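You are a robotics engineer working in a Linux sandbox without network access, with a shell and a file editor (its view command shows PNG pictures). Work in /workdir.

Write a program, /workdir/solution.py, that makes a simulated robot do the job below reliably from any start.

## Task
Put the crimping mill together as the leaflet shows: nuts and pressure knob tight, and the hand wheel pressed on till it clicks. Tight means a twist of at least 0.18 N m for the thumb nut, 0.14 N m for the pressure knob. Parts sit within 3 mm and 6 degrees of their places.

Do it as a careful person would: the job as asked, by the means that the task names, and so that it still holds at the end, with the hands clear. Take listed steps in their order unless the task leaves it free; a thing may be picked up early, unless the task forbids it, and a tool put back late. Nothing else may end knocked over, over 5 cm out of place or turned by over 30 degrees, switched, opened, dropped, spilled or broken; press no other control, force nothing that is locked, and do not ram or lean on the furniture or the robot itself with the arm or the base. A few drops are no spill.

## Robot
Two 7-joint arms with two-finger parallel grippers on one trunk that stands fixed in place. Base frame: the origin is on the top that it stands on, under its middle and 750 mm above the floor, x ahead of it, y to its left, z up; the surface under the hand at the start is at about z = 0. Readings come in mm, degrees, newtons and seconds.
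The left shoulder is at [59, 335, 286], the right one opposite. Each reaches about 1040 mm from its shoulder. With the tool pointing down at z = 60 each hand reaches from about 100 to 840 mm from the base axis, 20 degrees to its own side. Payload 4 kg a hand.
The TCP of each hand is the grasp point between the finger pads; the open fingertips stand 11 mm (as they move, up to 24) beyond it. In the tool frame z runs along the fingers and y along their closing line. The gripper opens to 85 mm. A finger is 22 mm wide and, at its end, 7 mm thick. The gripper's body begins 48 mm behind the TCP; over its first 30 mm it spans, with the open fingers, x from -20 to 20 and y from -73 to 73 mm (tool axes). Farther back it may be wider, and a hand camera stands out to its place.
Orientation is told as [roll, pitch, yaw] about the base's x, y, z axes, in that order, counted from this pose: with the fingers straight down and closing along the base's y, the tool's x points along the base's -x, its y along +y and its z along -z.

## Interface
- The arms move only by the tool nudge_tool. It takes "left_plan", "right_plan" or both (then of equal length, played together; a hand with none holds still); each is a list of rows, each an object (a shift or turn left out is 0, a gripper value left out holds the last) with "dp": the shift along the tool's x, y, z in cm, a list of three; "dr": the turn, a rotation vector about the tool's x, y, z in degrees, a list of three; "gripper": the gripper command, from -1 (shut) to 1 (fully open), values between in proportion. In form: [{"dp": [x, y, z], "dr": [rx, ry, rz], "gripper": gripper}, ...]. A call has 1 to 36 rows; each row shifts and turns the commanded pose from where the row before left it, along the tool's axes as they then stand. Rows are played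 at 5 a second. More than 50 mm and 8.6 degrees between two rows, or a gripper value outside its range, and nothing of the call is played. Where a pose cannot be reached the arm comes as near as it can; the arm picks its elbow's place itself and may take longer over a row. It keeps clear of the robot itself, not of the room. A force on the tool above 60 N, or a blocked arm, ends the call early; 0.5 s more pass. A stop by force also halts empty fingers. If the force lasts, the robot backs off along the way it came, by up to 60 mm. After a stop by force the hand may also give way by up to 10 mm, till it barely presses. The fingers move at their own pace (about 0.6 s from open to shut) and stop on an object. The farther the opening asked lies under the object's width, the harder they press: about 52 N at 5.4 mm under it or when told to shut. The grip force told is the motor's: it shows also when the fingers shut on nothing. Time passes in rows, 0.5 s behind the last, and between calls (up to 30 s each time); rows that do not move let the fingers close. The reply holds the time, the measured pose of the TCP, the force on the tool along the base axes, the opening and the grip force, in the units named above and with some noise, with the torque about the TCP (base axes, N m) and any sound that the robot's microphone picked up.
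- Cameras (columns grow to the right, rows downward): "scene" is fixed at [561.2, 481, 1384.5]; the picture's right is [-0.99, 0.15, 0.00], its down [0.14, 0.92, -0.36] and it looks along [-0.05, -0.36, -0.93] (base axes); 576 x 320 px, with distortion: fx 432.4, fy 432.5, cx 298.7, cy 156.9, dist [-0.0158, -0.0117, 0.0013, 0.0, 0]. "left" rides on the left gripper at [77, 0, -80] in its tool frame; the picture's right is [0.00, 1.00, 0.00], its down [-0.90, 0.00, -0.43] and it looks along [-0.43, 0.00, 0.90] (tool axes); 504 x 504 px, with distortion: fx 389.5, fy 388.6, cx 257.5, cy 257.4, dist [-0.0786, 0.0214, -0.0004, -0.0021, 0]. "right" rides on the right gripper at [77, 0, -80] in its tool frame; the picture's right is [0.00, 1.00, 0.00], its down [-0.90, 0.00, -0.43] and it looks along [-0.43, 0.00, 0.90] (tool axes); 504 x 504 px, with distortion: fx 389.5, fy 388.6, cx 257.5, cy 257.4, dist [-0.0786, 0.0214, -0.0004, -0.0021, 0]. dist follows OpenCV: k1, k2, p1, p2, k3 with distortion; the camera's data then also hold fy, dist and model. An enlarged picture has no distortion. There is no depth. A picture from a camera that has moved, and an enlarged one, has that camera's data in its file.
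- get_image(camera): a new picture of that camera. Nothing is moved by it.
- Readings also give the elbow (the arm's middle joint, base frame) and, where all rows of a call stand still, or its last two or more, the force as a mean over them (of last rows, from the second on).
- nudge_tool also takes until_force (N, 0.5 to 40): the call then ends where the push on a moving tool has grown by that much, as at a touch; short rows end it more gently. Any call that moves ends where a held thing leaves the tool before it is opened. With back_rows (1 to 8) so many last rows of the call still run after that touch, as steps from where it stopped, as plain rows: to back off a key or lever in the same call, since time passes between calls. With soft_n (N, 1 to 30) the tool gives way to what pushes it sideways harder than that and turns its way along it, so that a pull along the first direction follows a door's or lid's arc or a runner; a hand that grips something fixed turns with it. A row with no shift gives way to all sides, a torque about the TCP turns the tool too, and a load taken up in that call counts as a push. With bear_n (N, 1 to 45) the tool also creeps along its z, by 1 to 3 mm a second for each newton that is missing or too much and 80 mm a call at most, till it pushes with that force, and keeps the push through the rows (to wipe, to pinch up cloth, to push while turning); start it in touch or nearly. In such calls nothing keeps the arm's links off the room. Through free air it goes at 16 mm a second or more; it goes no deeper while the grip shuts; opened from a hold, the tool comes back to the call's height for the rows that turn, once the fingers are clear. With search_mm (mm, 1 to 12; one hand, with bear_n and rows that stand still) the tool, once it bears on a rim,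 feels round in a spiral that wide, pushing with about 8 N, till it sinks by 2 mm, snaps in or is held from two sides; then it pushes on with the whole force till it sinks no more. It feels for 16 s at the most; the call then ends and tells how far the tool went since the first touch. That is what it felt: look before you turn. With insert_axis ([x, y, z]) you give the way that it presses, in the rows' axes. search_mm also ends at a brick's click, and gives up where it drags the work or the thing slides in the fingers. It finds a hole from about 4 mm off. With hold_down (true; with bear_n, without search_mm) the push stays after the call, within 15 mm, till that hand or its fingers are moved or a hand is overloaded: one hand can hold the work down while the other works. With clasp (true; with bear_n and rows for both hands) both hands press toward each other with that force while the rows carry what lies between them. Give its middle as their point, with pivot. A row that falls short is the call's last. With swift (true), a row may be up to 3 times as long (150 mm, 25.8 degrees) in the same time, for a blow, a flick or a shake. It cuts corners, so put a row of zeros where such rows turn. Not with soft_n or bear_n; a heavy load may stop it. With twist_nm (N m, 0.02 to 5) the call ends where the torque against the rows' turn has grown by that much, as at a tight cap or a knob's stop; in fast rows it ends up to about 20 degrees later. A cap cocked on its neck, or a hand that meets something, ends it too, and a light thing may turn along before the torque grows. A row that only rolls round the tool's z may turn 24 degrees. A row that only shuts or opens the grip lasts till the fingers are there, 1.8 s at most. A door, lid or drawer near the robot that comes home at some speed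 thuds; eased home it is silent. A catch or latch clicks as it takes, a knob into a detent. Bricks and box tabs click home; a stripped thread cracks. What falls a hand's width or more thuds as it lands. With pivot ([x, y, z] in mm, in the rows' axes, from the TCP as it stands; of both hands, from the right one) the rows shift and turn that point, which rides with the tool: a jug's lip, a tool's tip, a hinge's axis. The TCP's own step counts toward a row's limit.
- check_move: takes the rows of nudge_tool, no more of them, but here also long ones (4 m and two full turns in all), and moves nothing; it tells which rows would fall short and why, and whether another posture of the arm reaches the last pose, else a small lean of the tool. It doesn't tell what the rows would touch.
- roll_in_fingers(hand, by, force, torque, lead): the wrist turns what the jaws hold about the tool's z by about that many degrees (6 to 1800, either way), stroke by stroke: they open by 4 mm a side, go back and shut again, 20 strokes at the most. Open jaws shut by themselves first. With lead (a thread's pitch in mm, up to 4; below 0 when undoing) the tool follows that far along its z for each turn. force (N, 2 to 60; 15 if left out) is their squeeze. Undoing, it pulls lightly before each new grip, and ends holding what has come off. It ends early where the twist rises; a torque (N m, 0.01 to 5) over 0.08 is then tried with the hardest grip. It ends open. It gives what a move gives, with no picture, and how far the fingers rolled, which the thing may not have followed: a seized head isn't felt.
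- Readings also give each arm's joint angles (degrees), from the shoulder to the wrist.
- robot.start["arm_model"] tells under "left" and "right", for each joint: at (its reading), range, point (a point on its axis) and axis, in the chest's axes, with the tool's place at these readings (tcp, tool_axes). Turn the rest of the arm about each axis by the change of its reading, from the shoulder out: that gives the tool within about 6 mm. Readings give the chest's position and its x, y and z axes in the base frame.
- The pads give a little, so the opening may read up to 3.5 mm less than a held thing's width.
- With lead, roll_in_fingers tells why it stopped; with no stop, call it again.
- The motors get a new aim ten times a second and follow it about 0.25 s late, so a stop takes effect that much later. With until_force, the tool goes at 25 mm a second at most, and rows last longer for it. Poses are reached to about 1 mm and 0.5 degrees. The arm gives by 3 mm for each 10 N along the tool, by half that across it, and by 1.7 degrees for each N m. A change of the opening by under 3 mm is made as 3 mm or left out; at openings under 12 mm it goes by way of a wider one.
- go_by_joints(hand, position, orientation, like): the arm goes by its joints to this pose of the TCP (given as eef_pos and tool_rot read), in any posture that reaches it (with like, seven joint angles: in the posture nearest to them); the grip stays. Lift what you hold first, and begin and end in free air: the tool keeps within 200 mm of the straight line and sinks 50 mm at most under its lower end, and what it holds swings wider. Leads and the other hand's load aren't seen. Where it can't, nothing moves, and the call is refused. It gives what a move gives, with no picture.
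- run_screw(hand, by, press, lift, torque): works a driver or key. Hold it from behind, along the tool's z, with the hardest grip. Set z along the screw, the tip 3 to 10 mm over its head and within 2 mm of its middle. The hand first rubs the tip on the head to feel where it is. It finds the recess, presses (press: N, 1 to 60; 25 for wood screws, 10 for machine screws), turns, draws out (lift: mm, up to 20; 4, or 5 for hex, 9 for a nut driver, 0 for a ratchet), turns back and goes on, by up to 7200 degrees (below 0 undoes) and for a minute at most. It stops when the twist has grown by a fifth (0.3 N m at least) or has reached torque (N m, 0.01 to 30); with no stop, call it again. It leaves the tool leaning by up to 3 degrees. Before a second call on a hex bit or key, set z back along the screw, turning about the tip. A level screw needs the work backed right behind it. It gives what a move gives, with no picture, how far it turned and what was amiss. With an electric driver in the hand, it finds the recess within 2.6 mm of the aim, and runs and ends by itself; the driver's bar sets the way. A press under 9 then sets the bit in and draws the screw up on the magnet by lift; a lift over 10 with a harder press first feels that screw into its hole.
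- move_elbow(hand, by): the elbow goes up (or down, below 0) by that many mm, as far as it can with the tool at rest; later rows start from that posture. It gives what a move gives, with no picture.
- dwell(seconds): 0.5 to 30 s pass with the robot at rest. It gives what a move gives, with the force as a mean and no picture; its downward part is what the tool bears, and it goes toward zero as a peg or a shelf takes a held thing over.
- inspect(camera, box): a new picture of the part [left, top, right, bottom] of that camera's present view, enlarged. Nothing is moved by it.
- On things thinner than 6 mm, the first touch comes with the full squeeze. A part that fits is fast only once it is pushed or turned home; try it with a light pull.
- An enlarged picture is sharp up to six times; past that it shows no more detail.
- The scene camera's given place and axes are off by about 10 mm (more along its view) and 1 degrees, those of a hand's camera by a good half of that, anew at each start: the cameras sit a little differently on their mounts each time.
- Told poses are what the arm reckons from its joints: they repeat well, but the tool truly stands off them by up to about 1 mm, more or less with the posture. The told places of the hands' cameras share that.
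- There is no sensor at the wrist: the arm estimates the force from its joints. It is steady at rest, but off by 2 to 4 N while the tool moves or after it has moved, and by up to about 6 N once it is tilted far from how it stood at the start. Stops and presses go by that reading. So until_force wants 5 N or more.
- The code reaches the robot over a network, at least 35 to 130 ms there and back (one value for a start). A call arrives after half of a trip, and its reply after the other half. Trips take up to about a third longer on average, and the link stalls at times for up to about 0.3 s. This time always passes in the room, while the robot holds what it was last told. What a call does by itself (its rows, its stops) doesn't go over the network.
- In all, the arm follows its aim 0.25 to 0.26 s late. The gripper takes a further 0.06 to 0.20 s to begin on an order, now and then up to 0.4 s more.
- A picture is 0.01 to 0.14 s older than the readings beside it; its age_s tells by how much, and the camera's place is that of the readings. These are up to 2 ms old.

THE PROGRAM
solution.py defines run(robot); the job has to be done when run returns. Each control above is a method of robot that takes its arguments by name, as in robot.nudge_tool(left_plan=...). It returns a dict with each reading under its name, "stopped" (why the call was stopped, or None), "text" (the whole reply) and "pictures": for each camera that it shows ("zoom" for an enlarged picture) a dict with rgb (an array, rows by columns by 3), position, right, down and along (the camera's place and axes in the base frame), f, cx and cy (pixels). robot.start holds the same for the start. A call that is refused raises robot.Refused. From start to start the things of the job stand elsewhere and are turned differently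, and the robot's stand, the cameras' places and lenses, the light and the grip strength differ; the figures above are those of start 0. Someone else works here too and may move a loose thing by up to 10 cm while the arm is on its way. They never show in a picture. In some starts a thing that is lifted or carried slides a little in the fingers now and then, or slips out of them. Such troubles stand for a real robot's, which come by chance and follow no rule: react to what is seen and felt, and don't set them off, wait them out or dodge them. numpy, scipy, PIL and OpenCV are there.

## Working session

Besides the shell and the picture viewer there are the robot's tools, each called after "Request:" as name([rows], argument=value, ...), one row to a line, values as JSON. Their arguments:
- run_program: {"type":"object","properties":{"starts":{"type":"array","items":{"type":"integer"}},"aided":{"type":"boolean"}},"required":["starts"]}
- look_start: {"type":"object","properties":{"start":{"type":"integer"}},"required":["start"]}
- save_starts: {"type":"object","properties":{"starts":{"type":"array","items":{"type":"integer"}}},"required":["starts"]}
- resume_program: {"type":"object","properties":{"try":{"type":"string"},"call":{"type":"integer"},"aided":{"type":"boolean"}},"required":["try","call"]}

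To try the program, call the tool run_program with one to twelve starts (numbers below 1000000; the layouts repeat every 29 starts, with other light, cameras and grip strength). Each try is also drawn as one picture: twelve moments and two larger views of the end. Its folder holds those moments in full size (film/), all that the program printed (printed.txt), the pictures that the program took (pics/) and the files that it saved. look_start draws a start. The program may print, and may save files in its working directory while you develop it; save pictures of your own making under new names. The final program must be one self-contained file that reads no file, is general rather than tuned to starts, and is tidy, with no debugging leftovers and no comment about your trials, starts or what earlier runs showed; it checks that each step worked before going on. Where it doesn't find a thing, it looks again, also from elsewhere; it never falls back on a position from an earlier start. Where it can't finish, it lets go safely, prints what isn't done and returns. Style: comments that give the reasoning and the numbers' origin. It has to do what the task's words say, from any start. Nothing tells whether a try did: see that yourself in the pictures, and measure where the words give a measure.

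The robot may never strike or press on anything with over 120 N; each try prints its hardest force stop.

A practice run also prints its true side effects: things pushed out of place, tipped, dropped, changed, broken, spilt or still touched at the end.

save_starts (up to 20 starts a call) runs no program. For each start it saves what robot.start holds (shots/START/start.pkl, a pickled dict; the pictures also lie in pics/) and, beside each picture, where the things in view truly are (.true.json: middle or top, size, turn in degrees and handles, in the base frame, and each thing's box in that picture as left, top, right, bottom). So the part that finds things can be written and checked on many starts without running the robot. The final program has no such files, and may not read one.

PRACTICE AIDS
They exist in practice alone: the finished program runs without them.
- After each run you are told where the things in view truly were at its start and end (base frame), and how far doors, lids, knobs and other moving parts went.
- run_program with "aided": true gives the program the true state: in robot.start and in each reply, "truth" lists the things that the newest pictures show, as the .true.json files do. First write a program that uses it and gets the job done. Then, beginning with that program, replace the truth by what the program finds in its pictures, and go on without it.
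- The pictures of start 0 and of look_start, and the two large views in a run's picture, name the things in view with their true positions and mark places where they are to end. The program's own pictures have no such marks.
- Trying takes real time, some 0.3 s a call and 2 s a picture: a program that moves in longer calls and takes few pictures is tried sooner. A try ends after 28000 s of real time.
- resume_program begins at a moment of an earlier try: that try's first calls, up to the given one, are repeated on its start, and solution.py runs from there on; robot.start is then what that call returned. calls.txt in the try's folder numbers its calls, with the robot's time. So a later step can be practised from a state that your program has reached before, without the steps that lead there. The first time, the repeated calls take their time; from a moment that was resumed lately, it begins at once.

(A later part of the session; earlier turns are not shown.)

Request:
run_program(starts=[183,184,188,189,190,193,195,196])

```text
start 183: the program ran to its end; ended at 1646 s after 706 calls; force stops 0; side effects: none; picture: runs/037_start183/film.png
truly, at the start (base frame, mm): mill frame middle [487.0, -171.0, 55.0], turned -74.0 degrees; low bearing middle [648.0, -496.0, 11.0], turned -164.0 degrees; low bearing middle [637.0, -388.0, 11.0], turned -25.0 degrees; middle bearing middle [558.0, -597.0, 20.0], turned -15.0 degrees; middle bearing middle [684.0, -403.0, 19.0], turned -22.0 degrees; top bearing middle [539.0, -524.0, 14.0], turned -160.0 degrees; top bearing middle [686.0, -584.0, 9.0], turned -118.0 degrees; lower roller middle [496.0, -422.0, 25.0], turned 168.0 degrees; upper roller middle [428.0, -419.0, 25.0], turned 168.0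 degrees; pressure bar middle [521.0, 106.0, 18.0], turned 92.0 degrees; top yoke middle [446.0, 104.0, 18.0], turned 92.0 degrees; feed table middle [596.0, 103.0, 25.0], turned 92.0 degrees; delivery table middle [664.0, 106.0, 25.0], turned 92.0 degrees; paper guide middle [665.0, -458.0, 15.0], turned -120.0 degrees; paper guide middle [553.0, -561.0, 16.0], turned 78.0 degrees; thumb nut middle [604.0, 196.0, 13.0], turned 82.0 degrees
truly, at the end (base frame, mm): mill frame middle [487.0, -172.0, 55.0], turned -75.0 degrees; low bearing middle [471.0, -114.0, 28.0], turned -75.0 degrees; middle bearing middle [471.0, -113.0, 48.0], turned -75.0 degrees; top bearing middle [471.0, -113.0, 71.0], turned 105.0 degrees; lower roller middle [487.0, -169.0, 34.0], turned -165.0 degrees; upper roller middle [489.0, -178.0, 61.0], turned -165.0 degrees; pressure bar middle [487.0, -172.0, 84.0], turned 106.0 degrees; top yoke middle [486.0, -171.0, 94.0], turned -75.0 degrees; feed table middle [537.0, -158.0, 26.0], turned 105.0 degrees; delivery table middle [436.0, -185.0, 26.0], turned 105.0 degrees; paper guide middle [547.0, -180.0, 51.0], turned -74.0 degrees; paper guide middle [534.0, -134.0, 51.0], turned -75.0 degrees; thumb nut middle [484.0, -235.0, 105.0], turned -31.0 degrees; thumb nut middle [490.0, -108.0, 105.0], turned -137.0 degrees; pressure knob middle [486.0, -171.0, 106.0], turned 31.0 degrees; hand wheel middle [463.0, -83.0, 34.0], turned -165.0 degrees
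[218] Trying again: the fingers shut to 0.0 mm on the low bearing, which is 18.8 mm wide.
[230] Trying again: the low bearing isn't seen where it lay.
[434] Trying again: the pressure bar has left the fingers.
[483] Trying again: the yoke has left the fingers.
[706] missing [] 1646.2 3657

start 184: the program ran to its end; ended at 848 s after 511 calls; force stops 0; side effects: none; picture: runs/037_start184/film.png
truly, at the start (base frame, mm): mill frame middle [499.0, 21.0, 55.0], turned -138.0 degrees; low bearing middle [601.0, -204.0, 11.0], turned 174.0 degrees; low bearing middle [563.0, -312.0, 11.0], turned -10.0 degrees; middle bearing middle [630.0, -312.0, 19.0], turned -133.0 degrees; middle bearing middle [671.0, -347.0, 19.0], turned 1.0 degrees; top bearing middle [694.0, -263.0, 15.0], turned 87.0 degrees; top bearing middle [548.0, -372.0, 14.0], turned 30.0 degrees; lower roller middle [491.0, -287.0, 25.0], turned 178.0 degrees; upper roller middle [423.0, -296.0, 25.0], turned 178.0 degrees; pressure bar middle [504.0, 260.0, 18.0], turned 90.0 degrees; top yoke middle [429.0, 260.0, 18.0], turned 90.0 degrees; feed table middle [673.0, 369.0, 23.0], turned 155.0 degrees; delivery table middle [606.0, 252.0, 25.0], turned -148.0 degrees; paper guide middle [554.0, -195.0, 15.0], turned -79.0 degrees; paper guide middle [655.0, -396.0, 15.0], turned -141.0 degrees; thumb nut middle [551.0, 453.0, 8.0], turned 111.0 degrees
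truly, at the end (base frame, mm): mill frame middle [499.0, 21.0, 55.0], turned -138.0 degrees; lower roller middle [496.0, 18.0, 34.0], turned -48.0 degrees; upper roller middle [504.0, 25.0, 61.0], turned -48.0 degrees; pressure bar middle [499.0, 21.0, 84.0], turned -138.0 degrees; top yoke middle [499.0, 21.0, 94.0], turned 42.0 degrees; feed table middle [464.0, 60.0, 26.0], turned -138.0 degrees; delivery table middle [534.0, -18.0, 26.0], turned 42.0 degrees; paper guide middle [444.0, 46.0, 51.0], turned -138.0 degrees; paper guide middle [480.0, 78.0, 51.0], turned -138.0 degrees; thumb nut middle [441.0, -4.0, 111.0], turned -60.0 degrees; thumb nut middle [337.0, 363.0, 8.0], turned 31.0 degrees; pressure knob middle [406.0, 456.0, 18.0], turned -92.0 degrees; hand wheel middle [434.0, 388.0, 31.0], turned -1.0 degrees
[448] Trying again: the yoke has left the fingers.
ersist
    return step(*arguments)
  File "solution.py", line 2618, in outer
    r = inner(*a, **k)
  File "solution.py", line 2529, in fit
    self.screw_down(thing, seat)
    ~~~~~~~~~~~~~~~^^^^^^^^^^^^^
  File "solution.py", line 2424, in screw_down
    self.let_go(hand)
    ~~~~~~~~~~~^^^^^^
  File "solution.py", line 2251, in let_go
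    thing.pose = hand.pose @ hand.load_pose
    ^^^^^^^^^^
AttributeError: 'NoneType' object has no attribute 'pose' and no __dict__ for setting new attributes

[511] missing ['thumb nut', 'thumb nut', 'pressure knob', 'hand wheel'] 847.5 1863

start 188: the program ran to its end; ended at 1583 s after 665 calls; force stops 0; side effects: none; picture: runs/037_start188/film.png
truly, at the start (base frame, mm): mill frame middle [515.0, -215.0, 55.0], turned -38.0 degrees; low bearing middle [700.0, -531.0, 6.0], turned -7.0 degrees; low bearing middle [654.0, -387.0, 11.0], turned 71.0 degrees; middle bearing middle [615.0, -494.0, 19.0], turned -152.0 degrees; middle bearing middle [691.0, -651.0, 14.0], turned -85.0 degrees; top bearing middle [617.0, -574.0, 14.0], turned -105.0 degrees; top bearing middle [551.0, -530.0, 14.0], turned 138.0 degrees; lower roller middle [489.0, -480.0, 25.0], turned -180.0 degrees; upper roller middle [422.0, -492.0, 25.0], turned -180.0 degrees; pressure bar middle [521.0, 103.0, 18.0], turned 90.0 degrees; top yoke middle [446.0, 104.0, 18.0], turned 90.0 degrees; feed table middle [596.0, 98.0, 25.0], turned 90.0 degrees; delivery table middle [664.0, 97.0, 25.0], turned 90.0 degrees; paper guide middle [623.0, -435.0, 15.0], turned -132.0 degrees; paper guide middle [546.0, -580.0, 9.0], turned 117.0 degrees; thumb nut middle [678.0, 195.0, 13.0], turned -63.0 degrees
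truly, at the end (base frame, mm): mill frame middle [515.0, -215.0, 55.0], turned -38.0 degrees; lower roller middle [513.0, -213.0, 34.0], turned -129.0 degrees; upper roller middle [521.0, -219.0, 61.0], turned -128.0 degrees; pressure bar middle [515.0, -215.0, 84.0], turned -38.0 degrees; top yoke middle [515.0, -216.0, 94.0], turned -38.0 degrees; feed table middle [547.0, -174.0, 26.0], turned 142.0 degrees; delivery table middle [483.0, -256.0, 26.0], turned -38.0 degrees; paper guide middle [567.0, -187.0, 51.0], turned -38.0 degrees; paper guide middle [529.0, -157.0, 51.0], turned 142.0 degrees; thumb nut middle [480.0, -162.0, 105.0], turned -155.0 degrees; thumb nut middle [550.0, -268.0, 105.0], turned -79.0 degrees; pressure knob middle [515.0, -216.0, 106.0], turned -11.0 degrees; hand wheel middle [443.0, -157.0, 34.0], turned 51.0 degrees; roller tray middle [534.0, -505.0, 15.0], turned 90.0 degrees
[165] Trying again: the paper guide has left the fingers.
[406] Trying again: the top bearing has left the fingers.
[665] missing [] 1583.4 3529

start 189: the program ran to its end; ended at 1605 s after 659 calls; force stops 0; side effects: none; picture: runs/037_start189/film.png
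truly, at the start (base frame, mm): mill frame middle [494.0, 24.0, 55.0], turned -146.0 degrees; low bearing middle [358.0, -190.0, 11.0], turned 131.0 degrees; low bearing middle [295.0, -164.0, 11.0], turned -73.0 degrees; middle bearing middle [313.0, -241.0, 19.0], turned -71.0 degrees; middle bearing middle [198.0, -283.0, 19.0], turned 47.0 degrees; top bearing middle [250.0, -295.0, 14.0], turned 21.0 degrees; top bearing middle [164.0, -233.0, 14.0], turned 37.0 degrees; lower roller middle [178.0, -128.0, 25.0], turned 137.0 degrees; upper roller middle [122.0, -90.0, 25.0], turned 137.0 degrees; pressure bar middle [582.0, 248.0, 18.0], turned 47.0 degrees; top yoke middle [527.0, 298.0, 18.0], turned 47.0 degrees; feed table middle [633.0, 193.0, 25.0], turned 47.0 degrees; delivery table middle [776.0, 219.0, 23.0], turned -53.0 degrees; paper guide middle [206.0, -229.0, 15.0], turned -129.0 degrees; thumb nut middle [770.0, 373.0, 8.0], turned 22.0 degrees; thumb nut middle [702.0, 138.0, 13.0], turned -148.0 degrees
truly, at the end (base frame, mm): mill frame middle [494.0, 24.0, 55.0], turned -146.0 degrees; middle bearing middle [443.0, -10.0, 48.0], turned 34.0 degrees; top bearing middle [443.0, -10.0, 71.0], turned 33.0 degrees; lower roller middle [489.0, 21.0, 34.0], turned -56.0 degrees; upper roller middle [499.0, 27.0, 61.0], turned -57.0 degrees; pressure bar middle [493.0, 24.0, 84.0], turned 34.0 degrees; top yoke middle [493.0, 24.0, 94.0], turned 34.0 degrees; feed table middle [465.0, 67.0, 26.0], turned -146.0 degrees; delivery table middle [522.0, -20.0, 26.0], turned 33.0 degrees; paper guide middle [483.0, 83.0, 51.0], turned -147.0 degrees; paper guide middle [443.0, 56.0, 51.0], turned -146.0 degrees; thumb nut middle [555.0, 40.0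, 105.0], turned 168.0 degrees; thumb nut middle [433.0, 7.0, 105.0], turned -122.0 degrees; pressure knob middle [493.0, 24.0, 106.0], turned 37.0 degrees; hand wheel middle [414.0, -29.0, 34.0], turned -56.0 degrees
[377] Trying again: the top bearing isn't seen where it lay.
[659] missing [] 1604.9 3499

start 190: the program ran to its end; ended at 1557 s after 672 calls; force stops 0; side effects: none; picture: runs/037_start190/film.png
truly, at the start (base frame, mm): mill frame middle [468.0, -10.0, 55.0], turned -5.0 degrees; low bearing middle [694.0, -200.0, 11.0], turned -174.0 degrees; low bearing middle [627.0, -219.0, 11.0], turned 129.0 degrees; middle bearing middle [697.0, -256.0, 19.0], turned 61.0 degrees; middle bearing middle [461.0, -290.0, 14.0], turned -23.0 degrees; top bearing middle [561.0, -174.0, 9.0], turned 138.0 degrees; top bearing middle [804.0, -209.0, 14.0], turned -72.0 degrees; lower roller middle [622.0, -289.0, 25.0], turned -130.0 degrees; upper roller middle [588.0, -347.0, 25.0], turned -130.0 degrees; pressure bar middle [243.0, 111.0, 18.0], turned 130.0 degrees; top yoke middle [186.0, 62.0, 18.0], turned 130.0 degrees; feed table middle [275.0, 166.0, 25.0], turned 123.0 degrees; delivery table middle [355.0, 200.0, 25.0], turned 130.0 degrees; paper guide middle [764.0, -240.0, 15.0], turned -9.0 degrees; paper guide middle [815.0, -283.0, 15.0], turned -34.0 degrees; thumb nut middle [255.0, 325.0, 13.0], turned 0.0 degrees
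truly, at the end (base frame, mm): mill frame middle [468.0, -10.0, 55.0], turned -5.0 degrees; low bearing middle [528.0, -15.0, 28.0], turned 175.0 degrees; low bearing middle [409.0, -4.0, 28.0], turned 175.0 degrees; middle bearing middle [409.0, -5.0, 48.0], turned 175.0 degrees; top bearing middle [408.0, -5.0, 71.0], turned 174.0 degrees; top bearing middle [528.0, -15.0, 71.0], turned -5.0 degrees; lower roller middle [466.0, -9.0, 34.0], turned -95.0 degrees; upper roller middle [475.0, -11.0, 61.0], turned -95.0 degrees; pressure bar middle [469.0, -10.0, 84.0], turned -5.0 degrees; top yoke middle [468.0, -10.0, 94.0], turned 175.0 degrees; feed table middle [473.0, 42.0, 26.0], turned 175.0 degrees; delivery table middle [464.0, -62.0, 26.0], turned 175.0 degrees; paper guide middle [449.0, 47.0, 51.0], turned -5.0 degrees; paper guide middle [497.0, 43.0, 51.0], turned -5.0 degrees; thumb nut middle [526.0, -35.0, 105.0], turned -79.0 degrees; thumb nut middle [410.0, 15.0, 105.0], turned -169.0 degrees
[627] Trying again: the hand wheel doesn't click.
[672] missing [] 1557.0 3606

start 193: the program ran to its end; ended at 1769 s after 741 calls; force stops 0; side effects: none; picture: runs/037_start193/film.png
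truly, at the start (base frame, mm): mill frame middle [462.0, -63.0, 55.0], turned -87.0 degrees; low bearing middle [708.0, -107.0, 11.0], turned 53.0 degrees; low bearing middle [717.0, -242.0, 11.0], turned -23.0 degrees; middle bearing middle [536.0, -189.0, 9.0], turned 136.0 degrees; middle bearing middle [753.0, -272.0, 19.0], turned 176.0 degrees; top bearing middle [467.0, -284.0, 9.0], turned 77.0 degrees; top bearing middle [667.0, -131.0, 14.0], turned -42.0 degrees; lower roller middle [638.0, -285.0, 25.0], turned -134.0 degrees; upper roller middle [599.0, -341.0, 25.0], turned -134.0 degrees; pressure bar middle [263.0, 110.0, 18.0], turned 139.0 degrees; top yoke middle [214.0, 54.0, 18.0], turned 139.0 degrees; feed table middle [316.0, 163.0, 25.0], turned 139.0 degrees; delivery table middle [361.0, 215.0, 25.0], turned 139.0 degrees; paper guide middle [759.0, -190.0, 15.0], turned 154.0 degrees; paper guide middle [819.0, -245.0, 15.0], turned 56.0 degrees; thumb nut middle [167.0, 320.0, 8.0], turned -133.0 degrees
truly, at the end (base frame, mm): mill frame middle [462.0, -63.0, 55.0], turned -87.0 degrees; low bearing middle [465.0, -123.0, 28.0], turned 93.0 degrees; middle bearing middle [465.0, -123.0, 48.0], turned 93.0 degrees; top bearing middle [465.0, -123.0, 71.0], turned 93.0 degrees; top bearing middle [459.0, -2.0, 71.0], turned -87.0 degrees; lower roller middle [462.0, -65.0, 34.0], turned 3.0 degrees; upper roller middle [462.0, -56.0, 61.0], turned 3.0 degrees; pressure bar middle [462.0, -63.0, 84.0], turned -87.0 degrees; top yoke middle [462.0, -63.0, 94.0], turned 93.0 degrees; feed table middle [410.0, -65.0, 26.0], turned -87.0 degrees; delivery table middle [514.0, -60.0, 26.0], turned -87.0 degrees; paper guide middle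 [408.0, -89.0, 51.0], turned -87.0 degrees; paper guide middle [405.0, -41.0, 51.0], turned -88.0 degrees; thumb nut middle [445.0, -124.0, 105.0], turned 137.0 degrees; thumb nut middle [479.0, -2.0, 105.0], turned -63.0 degrees; pressure knob middle [462.0, -63.0, 106.0], turned 132.0 degrees
[676] Trying again: the right hand was stopped on its way: stopped in row 4 (right hand): the arm was blocked (upper arm on something outside); the commanded pose is now the me
[741] missing [] 1769.2 3715

start 195: the program ran to its end; ended at 1814 s after 765 calls; force stops 0; side effects: none; picture: runs/037_start195/film.png
truly, at the start (base frame, mm): mill frame middle [460.0, -86.0, 55.0], turned -18.0 degrees; low bearing middle [766.0, -201.0, 11.0], turned 27.0 degrees; low bearing middle [661.0, -177.0, 11.0], turned -85.0 degrees; middle bearing middle [813.0, -348.0, 14.0], turned -129.0 degrees; middle bearing middle [700.0, -220.0, 19.0], turned -118.0 degrees; top bearing middle [740.0, -307.0, 14.0], turned 68.0 degrees; top bearing middle [681.0, -40.0, 9.0], turned -120.0 degrees; lower roller middle [626.0, -287.0, 25.0], turned -131.0 degrees; upper roller middle [590.0, -345.0, 25.0], turned -131.0 degrees; top yoke middle [176.0, 84.0, 18.0], turned 136.0 degrees; feed table middle [284.0, 188.0, 25.0], turned 136.0 degrees; delivery table middle [332.0, 237.0, 25.0], turned 136.0 degrees; paper guide middle [789.0, -246.0, 15.0], turned 166.0 degrees; paper guide middle [704.0, -75.0, 12.0], turned -27.0 degrees; thumb nut middle [217.0, 312.0, 13.0], turned 24.0 degrees; thumb nut middle [246.0, 262.0, 13.0], turned 4.0 degrees
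truly, at the end (base frame, mm): mill frame middle [460.0, -86.0, 55.0], turned -18.0 degrees; low bearing middle [403.0, -67.0, 28.0], turned 162.0 degrees; low bearing middle [518.0, -104.0, 28.0], turned -18.0 degrees; middle bearing middle [403.0, -67.0, 48.0], turned -18.0 degrees; top bearing middle [403.0, -67.0, 71.0], turned 162.0 degrees; lower roller middle [458.0, -85.0, 34.0], turned -108.0 degrees; upper roller middle [466.0, -88.0, 61.0], turned -108.0 degrees; top yoke middle [461.0, -85.0, 94.0], turned -18.0 degrees; feed table middle [476.0, -36.0, 26.0], turned 162.0 degrees; delivery table middle [445.0, -135.0, 26.0], turned 162.0 degrees; paper guide middle [500.0, -41.0, 51.0], turned 162.0 degrees; paper guide middle [454.0, -26.0, 51.0], turned 162.0 degrees; thumb nut middle [409.0, -48.0, 105.0], turned 76.0 degrees; thumb nut middle [511.0, -123.0, 105.0], turned 116.0 degrees; pressure knob middle [461.0, -85.0, 106.0], turned -119.0 degrees; hand wheel middle [373.0, -57.0, 34.0], turned -108.0 degrees
[113] Trying again: the feed table has left the fingers.
[225] Trying again: the paper guide has left the fingers.
[542] Trying again: the yoke has left the fingers.
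[765] missing [] 1814.0 3821

start 196: the program ran to its end; ended at 1995 s after 762 calls; force stops 0; side effects: none; picture: runs/037_start196/film.png
truly, at the start (base frame, mm): mill frame middle [502.0, -85.0, 55.0], turned -132.0 degrees; low bearing middle [617.0, -275.0, 11.0], turned -83.0 degrees; low bearing middle [559.0, -289.0, 11.0], turned -51.0 degrees; middle bearing middle [563.0, -361.0, 19.0], turned -136.0 degrees; middle bearing middle [609.0, -380.0, 19.0], turned -24.0 degrees; top bearing middle [667.0, -403.0, 14.0], turned 67.0 degrees; top bearing middle [561.0, -434.0, 14.0], turned 125.0 degrees; lower roller middle [497.0, -364.0, 25.0], turned -177.0 degrees; upper roller middle [431.0, -379.0, 25.0], turned -177.0 degrees; pressure bar middle [517.0, 137.0, 18.0], turned 91.0 degrees; top yoke middle [442.0, 135.0, 18.0], turned 91.0 degrees; feed table middle [650.0, 148.0, 25.0], turned -24.0 degrees; delivery table middle [616.0, 289.0, 23.0], turned -92.0 degrees; paper guide middle [645.0, -537.0, 4.0], turned 85.0 degrees; paper guide middle [624.0, -436.0, 15.0], turned -146.0 degrees; thumb nut middle [367.0, 218.0, 8.0], turned -140.0 degrees
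truly, at the end (base frame, mm): mill frame middle [502.0, -85.0, 55.0], turned -132.0 degrees; low bearing middle [462.0, -129.0, 28.0], turned -132.0 degrees; middle bearing middle [462.0, -130.0, 48.0], turned -132.0 degrees; top bearing middle [462.0, -130.0, 71.0], turned -132.0 degrees; lower roller middle [500.0, -87.0, 34.0], turned -42.0 degrees; upper roller middle [506.0, -80.0, 61.0], turned -42.0 degrees; pressure bar middle [502.0, -84.0, 84.0], turned -132.0 degrees; top yoke middle [502.0, -85.0, 94.0], turned 48.0 degrees; feed table middle [463.0, -50.0, 26.0], turned -132.0 degrees; delivery table middle [541.0, -120.0, 26.0], turned -132.0 degrees; paper guide middle [445.0, -66.0, 51.0], turned -132.0 degrees; paper guide middle [477.0, -30.0, 51.0], turned -131.0 degrees; thumb nut middle [447.0, -116.0, 105.0], turned -11.0 degrees; thumb nut middle [557.0, -54.0, 105.0], turned 72.0 degrees; pressure knob middle [502.0, -85.0, 106.0], turned -155.0 degrees; hand wheel middle [441.0, -154.0, 34.0], turned -42.0 degrees
[575] Trying again: the hand wheel isn't seen where it lay.
[762] missing [] 1995.0 4759
```

```bash
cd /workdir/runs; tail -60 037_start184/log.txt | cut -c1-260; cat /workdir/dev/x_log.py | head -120
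```

```text
      #493 t=820.1 real=2.8 nudge_ l n=1  p=[548.0, 452.7, 80.5] r=[4.2, 0.6, -104.9] F=[-2.3, -2.2, 0.8] M=[0.23, -0.31, 0.05] w=34.8 g=0.1 
      #494 t=821.1 real=1.0 nudge_ l n=2  p=[550.1, 452.4, 70.6] r=[0.3, -0.5, -104.9] F=[0.3, 1.4, 1.0] M=[-0.28, 0.11, 0.06] w=34.8 g=0.1 
      #495 t=823.7 real=2.2 nudge_ l n=10 {'until_force': 8} p=[550.2, 451.6, 35.5] r=[0.3, -0.6, -104.9] F=[-1.8, 0.1, 2.3] M=[0.01, -0.15, 0.06] w=34.8 g=0.0  j=[4, 48, 30, 95, -32, 46, -34]
      #496 t=824.9 real=1.4 nudge_ l n=1  p=[550.4, 451.6, 35.8] r=[0.3, -0.5, -104.9] F=[-1.6, 0.2, 2.9] M=[0.02, -0.17, 0.03] w=25.2 g=41.8 
      #497 t=826.8 real=2.6 nudge_ l n=7  p=[550.1, 452.1, 75.8] r=[0.3, -0.5, -104.9] F=[-0.9, 1.7, 0.4] M=[-0.27, -0.05, -0.12] w=25.2 g=41.6 
      #498 t=830.9 real=5.6 nudge_ l n=17  p=[438.8, -3.5, 155.7] r=[-0.1, -0.4, 161.8] F=[-0.3, 1.1, 1.1] M=[-0.17, 0.2, -0.04] w=25.2 g=41.4  j=[48, 35, 10, 87, -7, 59, -17]
   load firm 0.92 n 232 slid 0.94  moved [-0.19 -0.08 -0.07  0.04  0.15 -0.  ]
   frame True sup 0.88 n 120 moved [-0.43 -0.56  1.4  -0.08 -0.05 -0.05]
      #501 t=832.1 real=1.4 nudge_ l n=2  p=[440.0, -3.0, 150.8] r=[-0.1, -0.4, 161.9] F=[-0.4, 0.8, 1.1] M=[-0.22, -0.04, 0.07] w=25.2 g=41.8 
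   load firm 0.93 n 232 slid 0.93  moved [-0.03  0.03 -0.    0.03  0.04 -0.  ]
   frame True sup 0.91 n 95 moved [ 0.2   0.18 -0.01  0.03  0.01 -0.01]
      #504 t=834.2 real=5.3 nudge_ l n=6 {'until_force': 8} p=[439.4, -3.4, 139.9] r=[-0.1, -0.4, 161.9] F=[-0.6, -0.1, 2.1] M=[0.03, -0.04, 0.1] w=25.2 g=41.6 ["stopped in row 6 (left hand): the force on the tool changed by as much as was asked; the commanded
   inserted [ 0.46 -0.56  6.13  0.07  0.13  0.07]
      #505 t=837.7 real=13.6 nudge_ l n=12 {'bear_n': 6, 'twist_nm': 0.38} p=[441.2, -3.9, 143.4] r=[0.2, -0.4, 89.3] F=[-1.1, 0.3, 1.3] M=[-0.17, -0.15, -0.03] w=0.0 g=33.7 ['stopped in row 9 (left hand): the held thing left the tool; the commanded pose is no
Traceback (most recent call last):
  File "solution.py", line 2422, in screw_down
    tight = self.turn_down(hand, seat)
  File "solution.py", line 2618, in outer
    r = inner(*a, **k)
  File "solution.py", line 2403, in turn_down
    hand.nudge([{}] * 4 + [{"dr": [0, 0, 20]}] * 8, bear_n=6, twist_nm=twist)
    ~~~~~~~~~~^^^^^^^^^^^^^^^^^^^^^^^^^^^^^^^^^^^^^^^^^^^^^^^^^^^^^^^^^^^^^^^
  File "solution.py", line 1037, in nudge
    return self.call("nudge_tool", **{f"{self.side}_plan": rows}, **options)
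           ~~~~~~~~~^^^^^^^^^^^^^^^^^^^^^^^^^^^^^^^^^^^^^^^^^^^^^^^^^^^^^^^^
  File "solution.py", line 1033, in call
    raise Trouble(f"the {thing.kind.name} has left the fingers")
<run_path>.Trouble: the thumb nut has left the fingers

During handling of the above exception, another exception occurred:

Traceback (most recent call last):
  File "solution.py", line 2687, in guarded
    try: step()
         ~~~~^^
  File "solution.py", line 2564, in assemble
    self.persist(self.fit, kind)
    ~~~~~~~~~~~~^^^^^^^^^^^^^^^^
  File "solution.py", line 2553, in persist
    return step(*arguments)
  File "solution.py", line 2618, in outer
    r = inner(*a, **k)
  File "solution.py", line 2529, in fit
    self.screw_down(thing, seat)
    ~~~~~~~~~~~~~~~^^^^^^^^^^^^^
  File "solution.py", line 2424, in screw_down
    self.let_go(hand)
    ~~~~~~~~~~~^^^^^^
  File "solution.py", line 2251, in let_go
    thing.pose = hand.pose @ hand.load_pose
    ^^^^^^^^^^
AttributeError: 'NoneType' object has no attribute 'pose' and no __dict__ for setting new attributes

      #506 t=839.1 real=1.2 nudge_ l n=1  p=[441.2, -4.2, 143.7] r=[0.2, -0.3, 89.3] F=[-1.2, 0.2, 1.4] M=[-0.17, -0.13, -0.06] w=85.3 g=0.0 
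      #507 t=839.8 real=0.7 nudge_ r n=1  p=[421.5, -594.1, 366.2] r=[-0.2, 0.0, 144.1] F=[2.7, 0.5, 0.9] M=[-0.22, 0.56, -0.19] w=85.3 g=0.1 
      #508 t=844.7 real=4.1 nudge_ l n=21  p=[421.3, 596.2, 363.9] r=[0.4, -0.2, -144.2] F=[-0.9, -0.4, 0.4] M=[-0.09, -0.17, -0.06] w=85.3 g=0.0  j=[-16, 20, 31, 74, -10, 89, 10]
      #509 t=845.5 real=0.7 move_e l n=0 {'by': 300} p=[421.4, 595.5, 363.7] r=[0.3, -0.1, -144.3] F=[-1.0, -0.4, 0.5] M=[-0.06, -0.18, -0.08] w=85.3 g=0.1 ['left hand out of reach, approached as far as the arm can: row 1']
      #510 t=846.6 real=0.9 nudge_ r n=2  p=[420.6, -594.2, 366.4] r=[-0.2, 0.0, 144.1] F=[3.4, -0.1, 0.5] M=[-0.14, 0.55, -0.13] w=85.3 g=0.1 
      #511 t=847.5 real=0.8 move_e r n=0 {'by': 300} p=[420.6, -594.2, 366.3] r=[-0.2, 0.0, 144.1] F=[3.4, -0.1, 0.5] M=[-0.15, 0.56, -0.14] w=85.3 g=0.1 ['right hand out of reach, approached as far as the arm can: row 1']
!! missing ['thumb nut', 'thumb nut', 'pressure knob', 'hand wheel'] 847.5 1863


# ---- development only: logging, overlays, state
import pickle, time, os, traceback, glob
np.set_printoptions(precision=2, suppress=True, linewidth=200)
_LOG = open("log.txt", "w")
_N = {"call": 0, "pic": 0, "t0": time.time()}
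_print = print
def log(*a, **k):
    _print(*a, file=_LOG, **k); _LOG.flush()
def print(*a, **k):
    log("!!", *a, **k); _print(f"[{_N['call']}]", *(str(x)[:170] for x in a), **k)
_call = Link.call
def _logged(self, control, **a):
    t = time.time()
    r = _call(self, control, **a)
    _N["call"] += 1
    if control not in ("inspect", "get_image"):
        side = a.get("hand") or ("left" if "left_plan" in a else "right")
        rows = a.get(side + "_plan", [])
        opts = {k: v for k, v in a.items() if not k.endswith("_plan") and k != "hand"}
        extra = [l[:150] for l in r["text"].split("\n") if not l.startswith(("left_", "right_", "chest", "time_s", "left joints", "right joints", "stops so far"))]
        if any("leant" in l or "limit" in l or "heard" in l or "blocked" in l for l in extra): log(f"   NOTE #{_N['call']} {side} F={r.get(side+'_wrist_force')}", extra)
        log(f"      #{_N['call']} t={r.get('time_s')} real={time.time()-t:.1f} {control[:6]} {side[0]} n={len(rows)} {opts or ''} p={r.get(side+'_eef_pos')} r={r.get(side+'_tool_rot')} F={r.get(side+'_wrist_force')} M={r.get(side+'_moment')} w={r.get(side+'_width')} g={r.get(side+'_grip_force')} {extra or ''}" + (f" j={[round(v) for v in r[side+'_joint angles']]}" if len(rows) > 9 else ""))
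    return r
Link.call = _logged
def snap(tag, views, items, others=()):
    ims = []
    for v in views[-4:]:
        im = np.ascontiguousarray(v.rgb.copy())
        for shape, pose in items:
            if pose is not None:
                for u in v.project(carry(pose, v.edges_of(shape, pose, [o for o in others if o[0] is not shape])[0])):
                    cv2.circle(im, (int(u[0] * 16), int(u[1] * 16)), 12, (0, 255, 0), -1, cv2.LINE_AA, 4)
        ims.append(im)
    h = max(i.shape[0] for i in ims)
    cv2.imwrite(f"s{_N['call']:04d}_{tag.replace(' ', '')}.jpg", np.hstack([np.pad(i, ((0, h - i.shape[0]), (0, 0), (0, 0))) for i in ims])[:, :, ::-1], [1, 82])
_FITS = []
_fit = fit_edges
def fit_edges(*a, **k):
    f = _fit(*a, **k); _FITS.append(f); del _FITS[:-60]
    return f
def spy(owner, name, after, before=None):
    inner = owner[name] if isinstance(owner, dict) else getattr(owner, name)
    def outer(*a, **k):
        memo = before(*a, **k) if before else None
        r = inner(*a, **k)
        after(r, memo, *a, **k)
        return r
    owner.__setitem__(name, outer) if isinstance(owner, dict) else setattr(owner, name, outer)
def fresh(value=None):
    _FITS.clear(); return value
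def _read(r, memo, views, kind, place, floor, others, known=()):
    if r[1] is not None:
        log(f"   read {kind.name} merit {r[0]:.2f} at {carry(r[1], kind.middle).round(1)} tilt {kind.tilt(r[1]):.0f}" + (f" moved {twist_of(inverse(known[0]) @ r[1])}" if known else ""))
    if known: snap("exam" + kind.name, views, [(kind.shape, r[1])], others)
spy(globals(), "read_part", _read)
spy(globals(), "leaflet_in", lambda r, m, views: (log("   leaflet", None if r is None else twist_of(r)), snap("leaf", views, [(LEAFLET.shape, r)])))
spy(globals(), "recognise", lambda r, m, views, kind, *a, **k: log(f"   recognise {kind.name} {r.support:.2f} {r.pose[:3, 3]}") if len(a[0]) == 1 else None)
spy(Job, "find_leaflet", lambda r, m, job, hand: log("   leaflet fit", twist_of(job.leaflet.pose), max(f.support for f in _FITS[-7:])))
spy(Job, "calibrate", lambda r, m, job, hand, *a: log("   mount", hand.side, twist_of(hand.mount), "frame", twist_of(job.frame.pose)))
spy(Job, "list_contents", lambda r, m, job, tray, views: snap("tray", views, [(t.kind.shape, t.pose) for t in job.standing()]))
spy(Job, "turn_down", lambda r, m, job, hand, seat: log("   turned", r, twist_of(inverse(job.frame.pose @ seat) @ hand.pose @ hand.load_pose)))
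spy(globals(), "read_tumbled", lambda r, m, views, kind, c, reach, others: (log(f"   tumbled {kind.name} merit {r[0]:.2f}", None if r[1] is None else (carry(r[1], kind.middle).round(1), round(kind.tilt(r[1])))), snap("tumbled", views, [(kind.shape, r[1])], others)))
spy(Job, "seek", lambda r, m, job, kind: log("   sought", kind.name))
spy(Job, "choose_front", lambda r, m, job: log("   front", heading(job.frame.pose[:3, 0])))
def _sf(r, before, job, views):
    f = max(_FITS[::-1], key=lambda f: (f.pose is job.frame.pose, f.support))
    log(f"   frame {r.support > 0.5 or r.count < 40} sup {f.support:.2f} n {f.count} moved {twist_of(inverse(before) @ f.pose)}")
    if f.support < 0.65: snap("frame", views, [(FRAME.shape, f.pose)], job.around(job.frame))
spy(Job, "match_frame", _sf, lambda job, views: fresh(job.frame.pose))
def _sl(r, before, job, hand):
    log(f"   load firm {_FITS[0].support:.2f} n {_FITS[0].count} slid {max(f.support for f in _FITS[1:]):.2f} {'SLID' if r[2] else ''} moved {twist_of(r[1].pose @ inverse(before))}")
    snap("load", r[0], [(hand.load.kind.shape, r[0][0].tool @ r[1].pose)])
spy(Job, "match_load", _sl, lambda job, hand: fresh(hand.load_pose))
_merit = merit
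def merit(fit, kind, views, others, whole=True):
    m = _merit(fit, kind, views, others, whole)
    if not whole: _SEAT.append((round(float(m), 2), fit.count, round(float(fit.pose[2, 3]), 1))); _SEAT_VIEWS[:] = [views, others]
    return m
_SEAT, _SEAT_VIEWS = [], []
_ss = Job.sight_seat
def sight_seat(job, hand, thing, seat, allowed=SEATED):
    _SEAT.clear()
    try: return _ss(job, hand, thing, seat, allowed)
    finally:
        log(f"   seat {thing.kind.name} off {twist_of(inverse(job.frame.pose @ seat) @ thing.pose)} {len(_SEAT)} {sorted(_SEAT[-int((thing.kind.entry+4)/3+1+2*(thing.kind.round_about==0)+4*(not thing.kind.thread)+23*(thing.kind is WHEEL)):], reverse=True)[:3]}")
        if _SEAT: snap("seat" + thing.kind.name, _SEAT_VIEWS[0], [(thing.kind.shape, thing.pose)], _SEAT_VIEWS[1])
Job.sight_seat = sight_seat
spy(Job, "drag_free", lambda r, m, job, t: log(f"   dragged {t.kind.name} from {m} to {t.middle} lost {t.lost}"), lambda job, t: t.middle)
spy(Job, "examine", lambda p, m, job, t, old: p and log(f"   plan {t.kind.name} {'PARK ' + str(round(t.kind.tilt(p.target))) + str(p.target[:3, 3]) if p.seat is None else ''} {p.hand.side} cost {p.cost:.1f} drop {p.drop:.1f} tilt {tilt_of(t.pose @ p.grip):.0f} lean {tilt_of(p.target @ p.grip):.0f} hold {p.faces.hold(p.grip):.2f} w {p.faces.width}"))
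spy(Job, "insert", lambda r, m, job, hand, seat: log("   inserted", twist_of(inverse(job.frame.pose @ seat) @ hand.pose @ hand.load_pose)))
KINDS = {k.name: k for k in (*PARTS, FRAME, ROLLER_TRAY, YOKE_TRAY, BARE_TRAY, LEAFLET)}
def save_state(job, kind):
    th = lambda t: (t.kind.name, t.pose, t.seat, t.set_down, t.lost)
    st = dict(frame=th(job.frame), leaflet=th(job.leaflet), trays=[th(t) for t in job.trays], parts=[th(t) for t in job.parts],
              hands=[(h.mount, h.offset, dict(h.lens, rgb=np.zeros(h.lens["rgb"].shape, bool))) for h in job.hands], arm_model=job.link.readings["arm_model"], readings={k: v for k, v in job.link.readings.items() if k != "pictures"})
    pickle.dump(st, open(f"state_{_N['call']}.pkl", "wb"))
    log(f"== {kind.name} at call {_N['call']} t {job.link.readings['time_s']} real {time.time()-_N['t0']:.0f} cpu {time.process_time():.0f}")
spy(Job, "fit", lambda *a: None, save_state)
def load_state(robot, path):
    st = pickle.load(open(path, "rb"))
    _N["call"] = int(path.split("_")[-1][:-4])
    class R:
        def __getattr__(s, n): return getattr(robot, n)
    r = R(); r.start = dict(st["readings"], pictures={s: h[2] for s, h in zip(("left", "right"), st["hands"])})
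    job = Job(r)
    def th(n, p, s, d, l=False):
        t = Thing(KINDS[n], p); t.seat, t.set_down, t.lost = s, d, l; return t
    job.frame, job.leaflet = th(*st["frame"]), th(*st["leaflet"])
    job.trays, job.parts = [th(*t) for t in st["trays"]], [th(*t) for t in st["parts"]]
    for h, (m, o, _) in zip(job.hands, st["hands"]): h.mount, h.offset = m, o; h.aim = h.pose; h.leaflet = job.leaflet.pose
    return job
def guarded(job, steps):
    for step in steps:
        try: step()
        except Trouble as trouble: print("Stopped:", trouble)
        except Exception:
            log(traceback.format_exc()); _print(traceback.format_exc()[-500:])
    print("missing", [kind.name for kind in PARTS for _ in job.free_seats(kind)], job.link.readings["time_s"], round(time.time() - _N["t0"]))
```

```bash
cd /workdir/runs; grep -n '^!!' 037_start193/log.txt | cut -c1-400; n=$(grep -n '^!!' 037_start193/log.txt | head -1 | cut -d: -f1); sed -n "$((n-25)),$((n+25))p" 037_start193/log.txt | cut -c1-260
```

```text
695:!! Trying again: the right hand was stopped on its way: stopped in row 4 (right hand): the arm was blocked (upper arm on something outside); the commanded pose is now the measured one.
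767:!! missing [] 1769.2 3715
      #655 t=1493.3 real=1.0 nudge_ r n=2 {'until_force': 8} p=[461.5, -62.0, 135.1] r=[-0.2, -0.2, 172.9] F=[1.7, -0.6, -0.8] M=[-0.11, 0.11, -0.22] w=49.9 g=0.0 
      #656 t=1526.3 real=79.1 roll_i r n=0 {'by': 360, 'force': 15, 'torque': 0.31, 'lead': 1.25} p=[461.4, -62.0, 133.5] r=[-0.3, -0.6, 173.1] F=[-1.0, -0.6, -1.2] M=[0.06, -0.41, -0.15] w=49.1 g=0.0 ['fingers rolled: 360.0', 'strokes: 4']
      #657 t=1527.3 real=1.0 nudge_ r n=2 {'until_force': 8} p=[461.4, -62.1, 134.6] r=[0.0, 0.0, 173.1] F=[2.1, 0.7, -1.4] M=[-0.19, 0.1, -0.15] w=49.1 g=0.0 
      #658 t=1559.9 real=70.3 roll_i r n=0 {'by': 360, 'force': 15, 'torque': 0.31, 'lead': 1.25} p=[461.5, -62.0, 134.1] r=[0.2, 0.3, 172.9] F=[2.4, -0.3, -1.3] M=[-0.02, 0.1, -0.09] w=49.9 g=0.0 ['fingers rolled: 360.0', 'strokes: 4']
      #659 t=1561.0 real=0.7 nudge_ r n=2 {'until_force': 8} p=[461.2, -62.0, 132.6] r=[-0.2, 0.2, 172.8] F=[2.0, 0.5, -2.1] M=[-0.22, -0.01, -0.08] w=49.9 g=0.0 
      #660 t=1588.3 real=47.1 roll_i r n=0 {'by': 360, 'force': 15, 'torque': 0.31, 'lead': 1.25} p=[462.0, -62.4, 133.0] r=[-0.4, -0.2, 143.8] F=[3.2, 1.1, -1.9] M=[-0.25, 0.22, -0.13] w=49.9 g=0.1 ['fingers rolled: 183.0', 'strokes: 4', 'stopped: the twist a
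   turned True [ -0.63  -0.44   1.3   -0.16   0.64 170.83]
      #661 t=1589.2 real=0.7 nudge_ r n=1  p=[462.0, -62.4, 132.9] r=[-0.3, -0.2, 143.8] F=[2.8, 1.1, -1.9] M=[-0.25, 0.17, -0.13] w=49.9 g=0.0 
      #662 t=1591.0 real=1.2 nudge_ r n=6  p=[461.7, -62.5, 168.0] r=[-0.4, -0.2, 143.8] F=[0.0, -1.2, -1.3] M=[0.07, -0.2, -0.17] w=49.9 g=0.0 
      #663 t=1592.3 real=0.8 nudge_ r n=1  p=[461.7, -62.6, 167.9] r=[-0.4, -0.2, 143.8] F=[-0.2, -1.2, -1.2] M=[0.06, -0.23, -0.16] w=85.3 g=0.1 
   frame True sup 0.82 n 169 moved [-0.32 -0.43 -0.11  0.03  0.   -0.76]
   seat pressure knob off [-0.41 -0.43 -0.79 -0.22  1.15 -0.  ] 5 [(0.91, 304, 86.9), (0.89, 304, 88.2), (0.62, 304, 92.0)]
== hand wheel at call 665 t 1592.3 real 3440 cpu 383
      #666 t=1609.7 real=9.4 nudge_ r n=15  p=[81.1, 172.9, 101.5] r=[0.1, 0.9, 139.5] F=[2.3, 0.6, -0.8] M=[-0.1, 0.03, -0.07] w=85.3 g=0.1  j=[98, 40, 16, 91, -12, 52, -118]
      #668 t=1611.2 real=0.8 nudge_ r n=3  p=[127.8, 134.8, 93.4] r=[-0.2, 0.4, 139.1] F=[1.5, 2.1, -0.2] M=[-0.32, -0.03, -0.12] w=85.3 g=0.1 
   read hand wheel merit 0.80 at [119.  141.2  30.3] tilt 4 moved [ 1.75  0.57  0.49 -3.48  0.17 -0.86]
   plan hand wheel  right cost 7.0 drop 0.0 tilt 35 lean 33 hold 0.35 w 45.6
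      #670 t=1614.9 real=2.1 nudge_ r n=1  p=[127.7, 134.9, 93.4] r=[-0.2, 0.5, 138.6] F=[1.7, 2.1, -0.4] M=[-0.36, 0.0, -0.12] w=55.1 g=0.1 
      #671 t=1621.2 real=4.2 nudge_ r n=28  p=[108.6, 126.8, 86.3] r=[21.5, -28.0, -51.9] F=[5.6, 0.5, -0.9] M=[-0.15, 0.43, -0.1] w=55.1 g=0.0  j=[97, 47, -11, 93, 42, 67, 2]
      #672 t=1623.8 real=1.8 nudge_ r n=10 {'until_force': 8} p=[116.3, 135.9, 51.5] r=[21.5, -28.0, -51.9] F=[4.1, 0.4, -0.9] M=[-0.16, 0.13, -0.16] w=55.1 g=0.1  j=[97, 51, -10, 92, 44, 64, 0]
      #673 t=1625.6 real=1.6 nudge_ r n=1  p=[116.1, 135.6, 51.8] r=[21.0, -27.8, -51.7] F=[2.1, 0.4, -2.1] M=[-0.15, -0.11, -0.01] w=43.2 g=45.7 
      #674 t=1627.6 real=2.3 nudge_ r n=7  p=[107.2, 125.3, 92.1] r=[21.0, -27.8, -51.7] F=[3.9, -1.5, -2.1] M=[0.26, 0.15, -0.1] w=43.2 g=45.5 
      #675 t=1635.7 real=9.4 nudge_ r n=36  p=[379.9, -73.3, 188.1] r=[-16.8, -22.9, 84.6] F=[3.2, 1.7, -2.5] M=[-0.27, 0.14, 0.2] w=43.2 g=45.2  j=[-21, 23, -70, 130, 59, 23, 168]
   NOTE #676 right F=[2.7, 1.3, -3.6] ['right hand out of reach, approached as far as the arm can: row 4 (row 4: joint 6, 7 at its end (1 is at the shoulder); short by 21.0 mm and 2.0 degree', 'the right upper arm leant on something, up to 59 N', 'hardest pres
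      #676 t=1639.5 real=7.3 nudge_ r n=6  p=[421.6, -146.5, 212.1] r=[-22.5, -23.3, 102.2] F=[2.7, 1.3, -3.6] M=[0.1, -0.07, 0.08] w=43.2 g=45.4 ['right hand out of reach, approached as far as the arm can: row 4 (row 4: joint 6, 7 at its end (1 is at the shou
!! Trying again: the right hand was stopped on its way: stopped in row 4 (right hand): the arm was blocked (upper arm on something outside); the commanded pose is now the measured one.
      #677 t=1640.4 real=1.3 nudge_ l n=1  p=[421.1, 595.5, 364.9] r=[0.0, -0.2, -144.1] F=[1.4, -0.7, 0.4] M=[0.08, 0.29, -0.06] w=84.8 g=0.2 ['hardest press of base, trunk or arm so far: 56 N']
   NOTE #678 right F=[2.9, 0.3, -1.2] ['right hand out of reach, approached as far as the arm can: row 15 (row 15: joint 6, 7 at its end (1 is at the shoulder); short by 3.0 mm and 4.0 degre', 'the right upper arm leant on something, up to 9 N', 'hardest press
      #678 t=1644.6 real=6.8 nudge_ r n=36  p=[352.3, -62.8, 191.2] r=[-29.1, -0.1, 128.0] F=[2.9, 0.3, -1.2] M=[-0.06, 0.12, 0.03] w=42.4 g=44.5 ['right hand out of reach, approached as far as the arm can: row 15 (row 15: joint 6, 7 at its end (1 is at the sh
   NOTE #679 right F=[3.1, 0.5, -0.2] ['the right upper arm leant on something, up to 7 N', 'hardest press of base, trunk or arm so far: 56 N']
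      #679 t=1652.0 real=11.3 nudge_ r n=34  p=[115.1, 134.9, 76.8] r=[20.8, -27.7, -50.9] F=[3.1, 0.5, -0.2] M=[-0.14, 0.1, -0.14] w=42.4 g=44.5 ['the right upper arm leant on something, up to 7 N', 'hardest press of base, trunk or arm so far: 56 N'] j=[78, 5
      #680 t=1653.9 real=2.6 move_e r n=0 {'by': 300} p=[115.0, 135.0, 77.2] r=[20.8, -27.8, -50.9] F=[4.0, 0.5, -0.9] M=[-0.13, 0.15, -0.19] w=42.4 g=44.3 ['right hand out of reach, approached as far as the arm can: row 1', 'hardest press of base, trunk or ar
   load firm 0.72 n 448 slid 0.74  moved [-0.26  0.14 -0.15  0.02 -0.91 -0.18]
      #683 t=1657.5 real=4.4 nudge_ r n=9 {'until_force': 6} p=[116.3, 135.6, 51.5] r=[21.2, -27.1, -51.5] F=[2.8, 0.4, 0.2] M=[-0.07, 0.02, -0.02] w=42.4 g=44.2 ['hardest press of base, trunk or arm so far: 56 N', "stopped in row 9 (right hand): the force on 
      #684 t=1659.0 real=1.6 nudge_ r n=1  p=[116.3, 135.6, 51.5] r=[21.2, -27.1, -51.5] F=[3.0, 0.1, 0.0] M=[-0.06, 0.08, -0.03] w=49.1 g=0.0 ['hardest press of base, trunk or arm so far: 56 N']
      #685 t=1660.9 real=1.7 nudge_ r n=6  p=[108.1, 126.4, 86.3] r=[21.2, -27.0, -51.5] F=[2.7, 0.5, -2.4] M=[-0.14, -0.12, -0.26] w=49.1 g=0.1 ['hardest press of base, trunk or arm so far: 56 N']
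      #686 t=1662.1 real=1.2 nudge_ r n=1  p=[108.1, 126.5, 86.3] r=[21.2, -27.0, -51.5] F=[2.7, 0.5, -2.4] M=[-0.15, -0.12, -0.25] w=85.3 g=0.1 ['hardest press of base, trunk or arm so far: 56 N']
      #687 t=1663.0 real=0.9 nudge_ r n=1  p=[108.1, 126.4, 86.3] r=[21.2, -27.1, -51.5] F=[2.9, 0.4, -2.7] M=[-0.13, -0.12, -0.26] w=85.3 g=0.0 ['hardest press of base, trunk or arm so far: 56 N']
      #688 t=1669.8 real=5.9 nudge_ r n=30  p=[441.1, -123.7, 310.2] r=[6.0, 29.6, -78.3] F=[3.3, 1.2, -2.6] M=[-0.04, 0.19, 0.24] w=85.3 g=0.0 ['hardest press of base, trunk or arm so far: 56 N'] j=[3, 13, -6, 99, -31, 66, 104]
   frame True sup 0.92 n 162 moved [0.68 0.38 0.45 0.01 0.01 0.61]
== hand wheel at call 689 t 1669.8 real 3541 cpu 400
      #690 t=1674.6 real=3.9 nudge_ r n=15  p=[155.3, 92.6, 219.4] r=[20.0, -18.6, -48.0] F=[4.6, 1.6, -0.7] M=[-0.35, 0.26, -0.1] w=85.3 g=0.1 ['hardest press of base, trunk or arm so far: 56 N'] j=[77, 26, -27, 101, 41, 68, 13]
      #692 t=1676.7 real=1.3 nudge_ r n=6  p=[117.7, 133.9, 139.5] r=[19.7, -19.0, -47.8] F=[1.2, 0.6, -0.3] M=[-0.1, 0.04, -0.05] w=85.3 g=0.1 ['hardest press of base, trunk or arm so far: 56 N']
   read hand wheel merit 0.82 at [119.5 141.8  30.5] tilt 0 moved [ 0.75 -0.03 -0.06  3.83 -1.47  0.41]
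   plan hand wheel  right cost 8.5 drop 0.0 tilt 29 lean 29 hold 0.59 w 45.6
      #694 t=1680.0 real=1.9 nudge_ r n=1  p=[117.9, 133.8, 139.7] r=[19.7, -19.0, -47.8] F=[1.2, 0.5, -0.4] M=[-0.09, 0.03, -0.04] w=54.3 g=0.1 ['hardest press of base, trunk or arm so far: 56 N']
      #695 t=1681.3 real=0.8 nudge_ r n=3  p=[111.4, 129.5, 84.8] r=[16.2, -24.5, -46.6] F=[3.5, 0.2, 0.1] M=[-0.06, 0.25, -0.14] w=54.3 g=0.1 ['hardest press of base, trunk or arm so far: 56 N']
      #696 t=1684.0 real=1.8 nudge_ r n=10 {'until_force': 8} p=[118.2, 135.8, 50.4] r=[16.2, -24.4, -46.6] F=[2.7, 0.8, 1.0] M=[-0.08, 0.22, -0.09] w=54.3 g=0.0 ['hardest press of base, trunk or arm so far: 56 N'] j=[87, 50, -21, 94, 49, 63, 1]
      #697 t=1685.7 real=1.7 nudge_ r n=1  p=[118.0, 136.2, 50.7] r=[16.3, -24.5, -46.8] F=[3.7, -1.0, 3.0] M=[0.04, 0.3, -0.09] w=43.2 g=44.5 ['hardest press of base, trunk or arm so far: 56 N']
      #698 t=1687.7 real=2.1 nudge_ r n=7  p=[111.4, 127.8, 90.3] r=[16.3, -24.4, -46.8] F=[2.7, 0.5, -1.8] M=[-0.18, 0.03, -0.2] w=43.2 g=44.8 ['hardest press of base, trunk or arm so far: 56 N']
      #699 t=1695.7 real=8.3 nudge_ r n=36  p=[357.8, -78.7, 178.1] r=[-20.5, 13.9, 165.5] F=[2.9, 0.8, -1.9] M=[-0.07, 0.2, 0.1] w=43.2 g=44.2 ['hardest press of base, trunk or arm so far: 56 N'] j=[40, 8, 2, 132, -8, 15, -44]
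```

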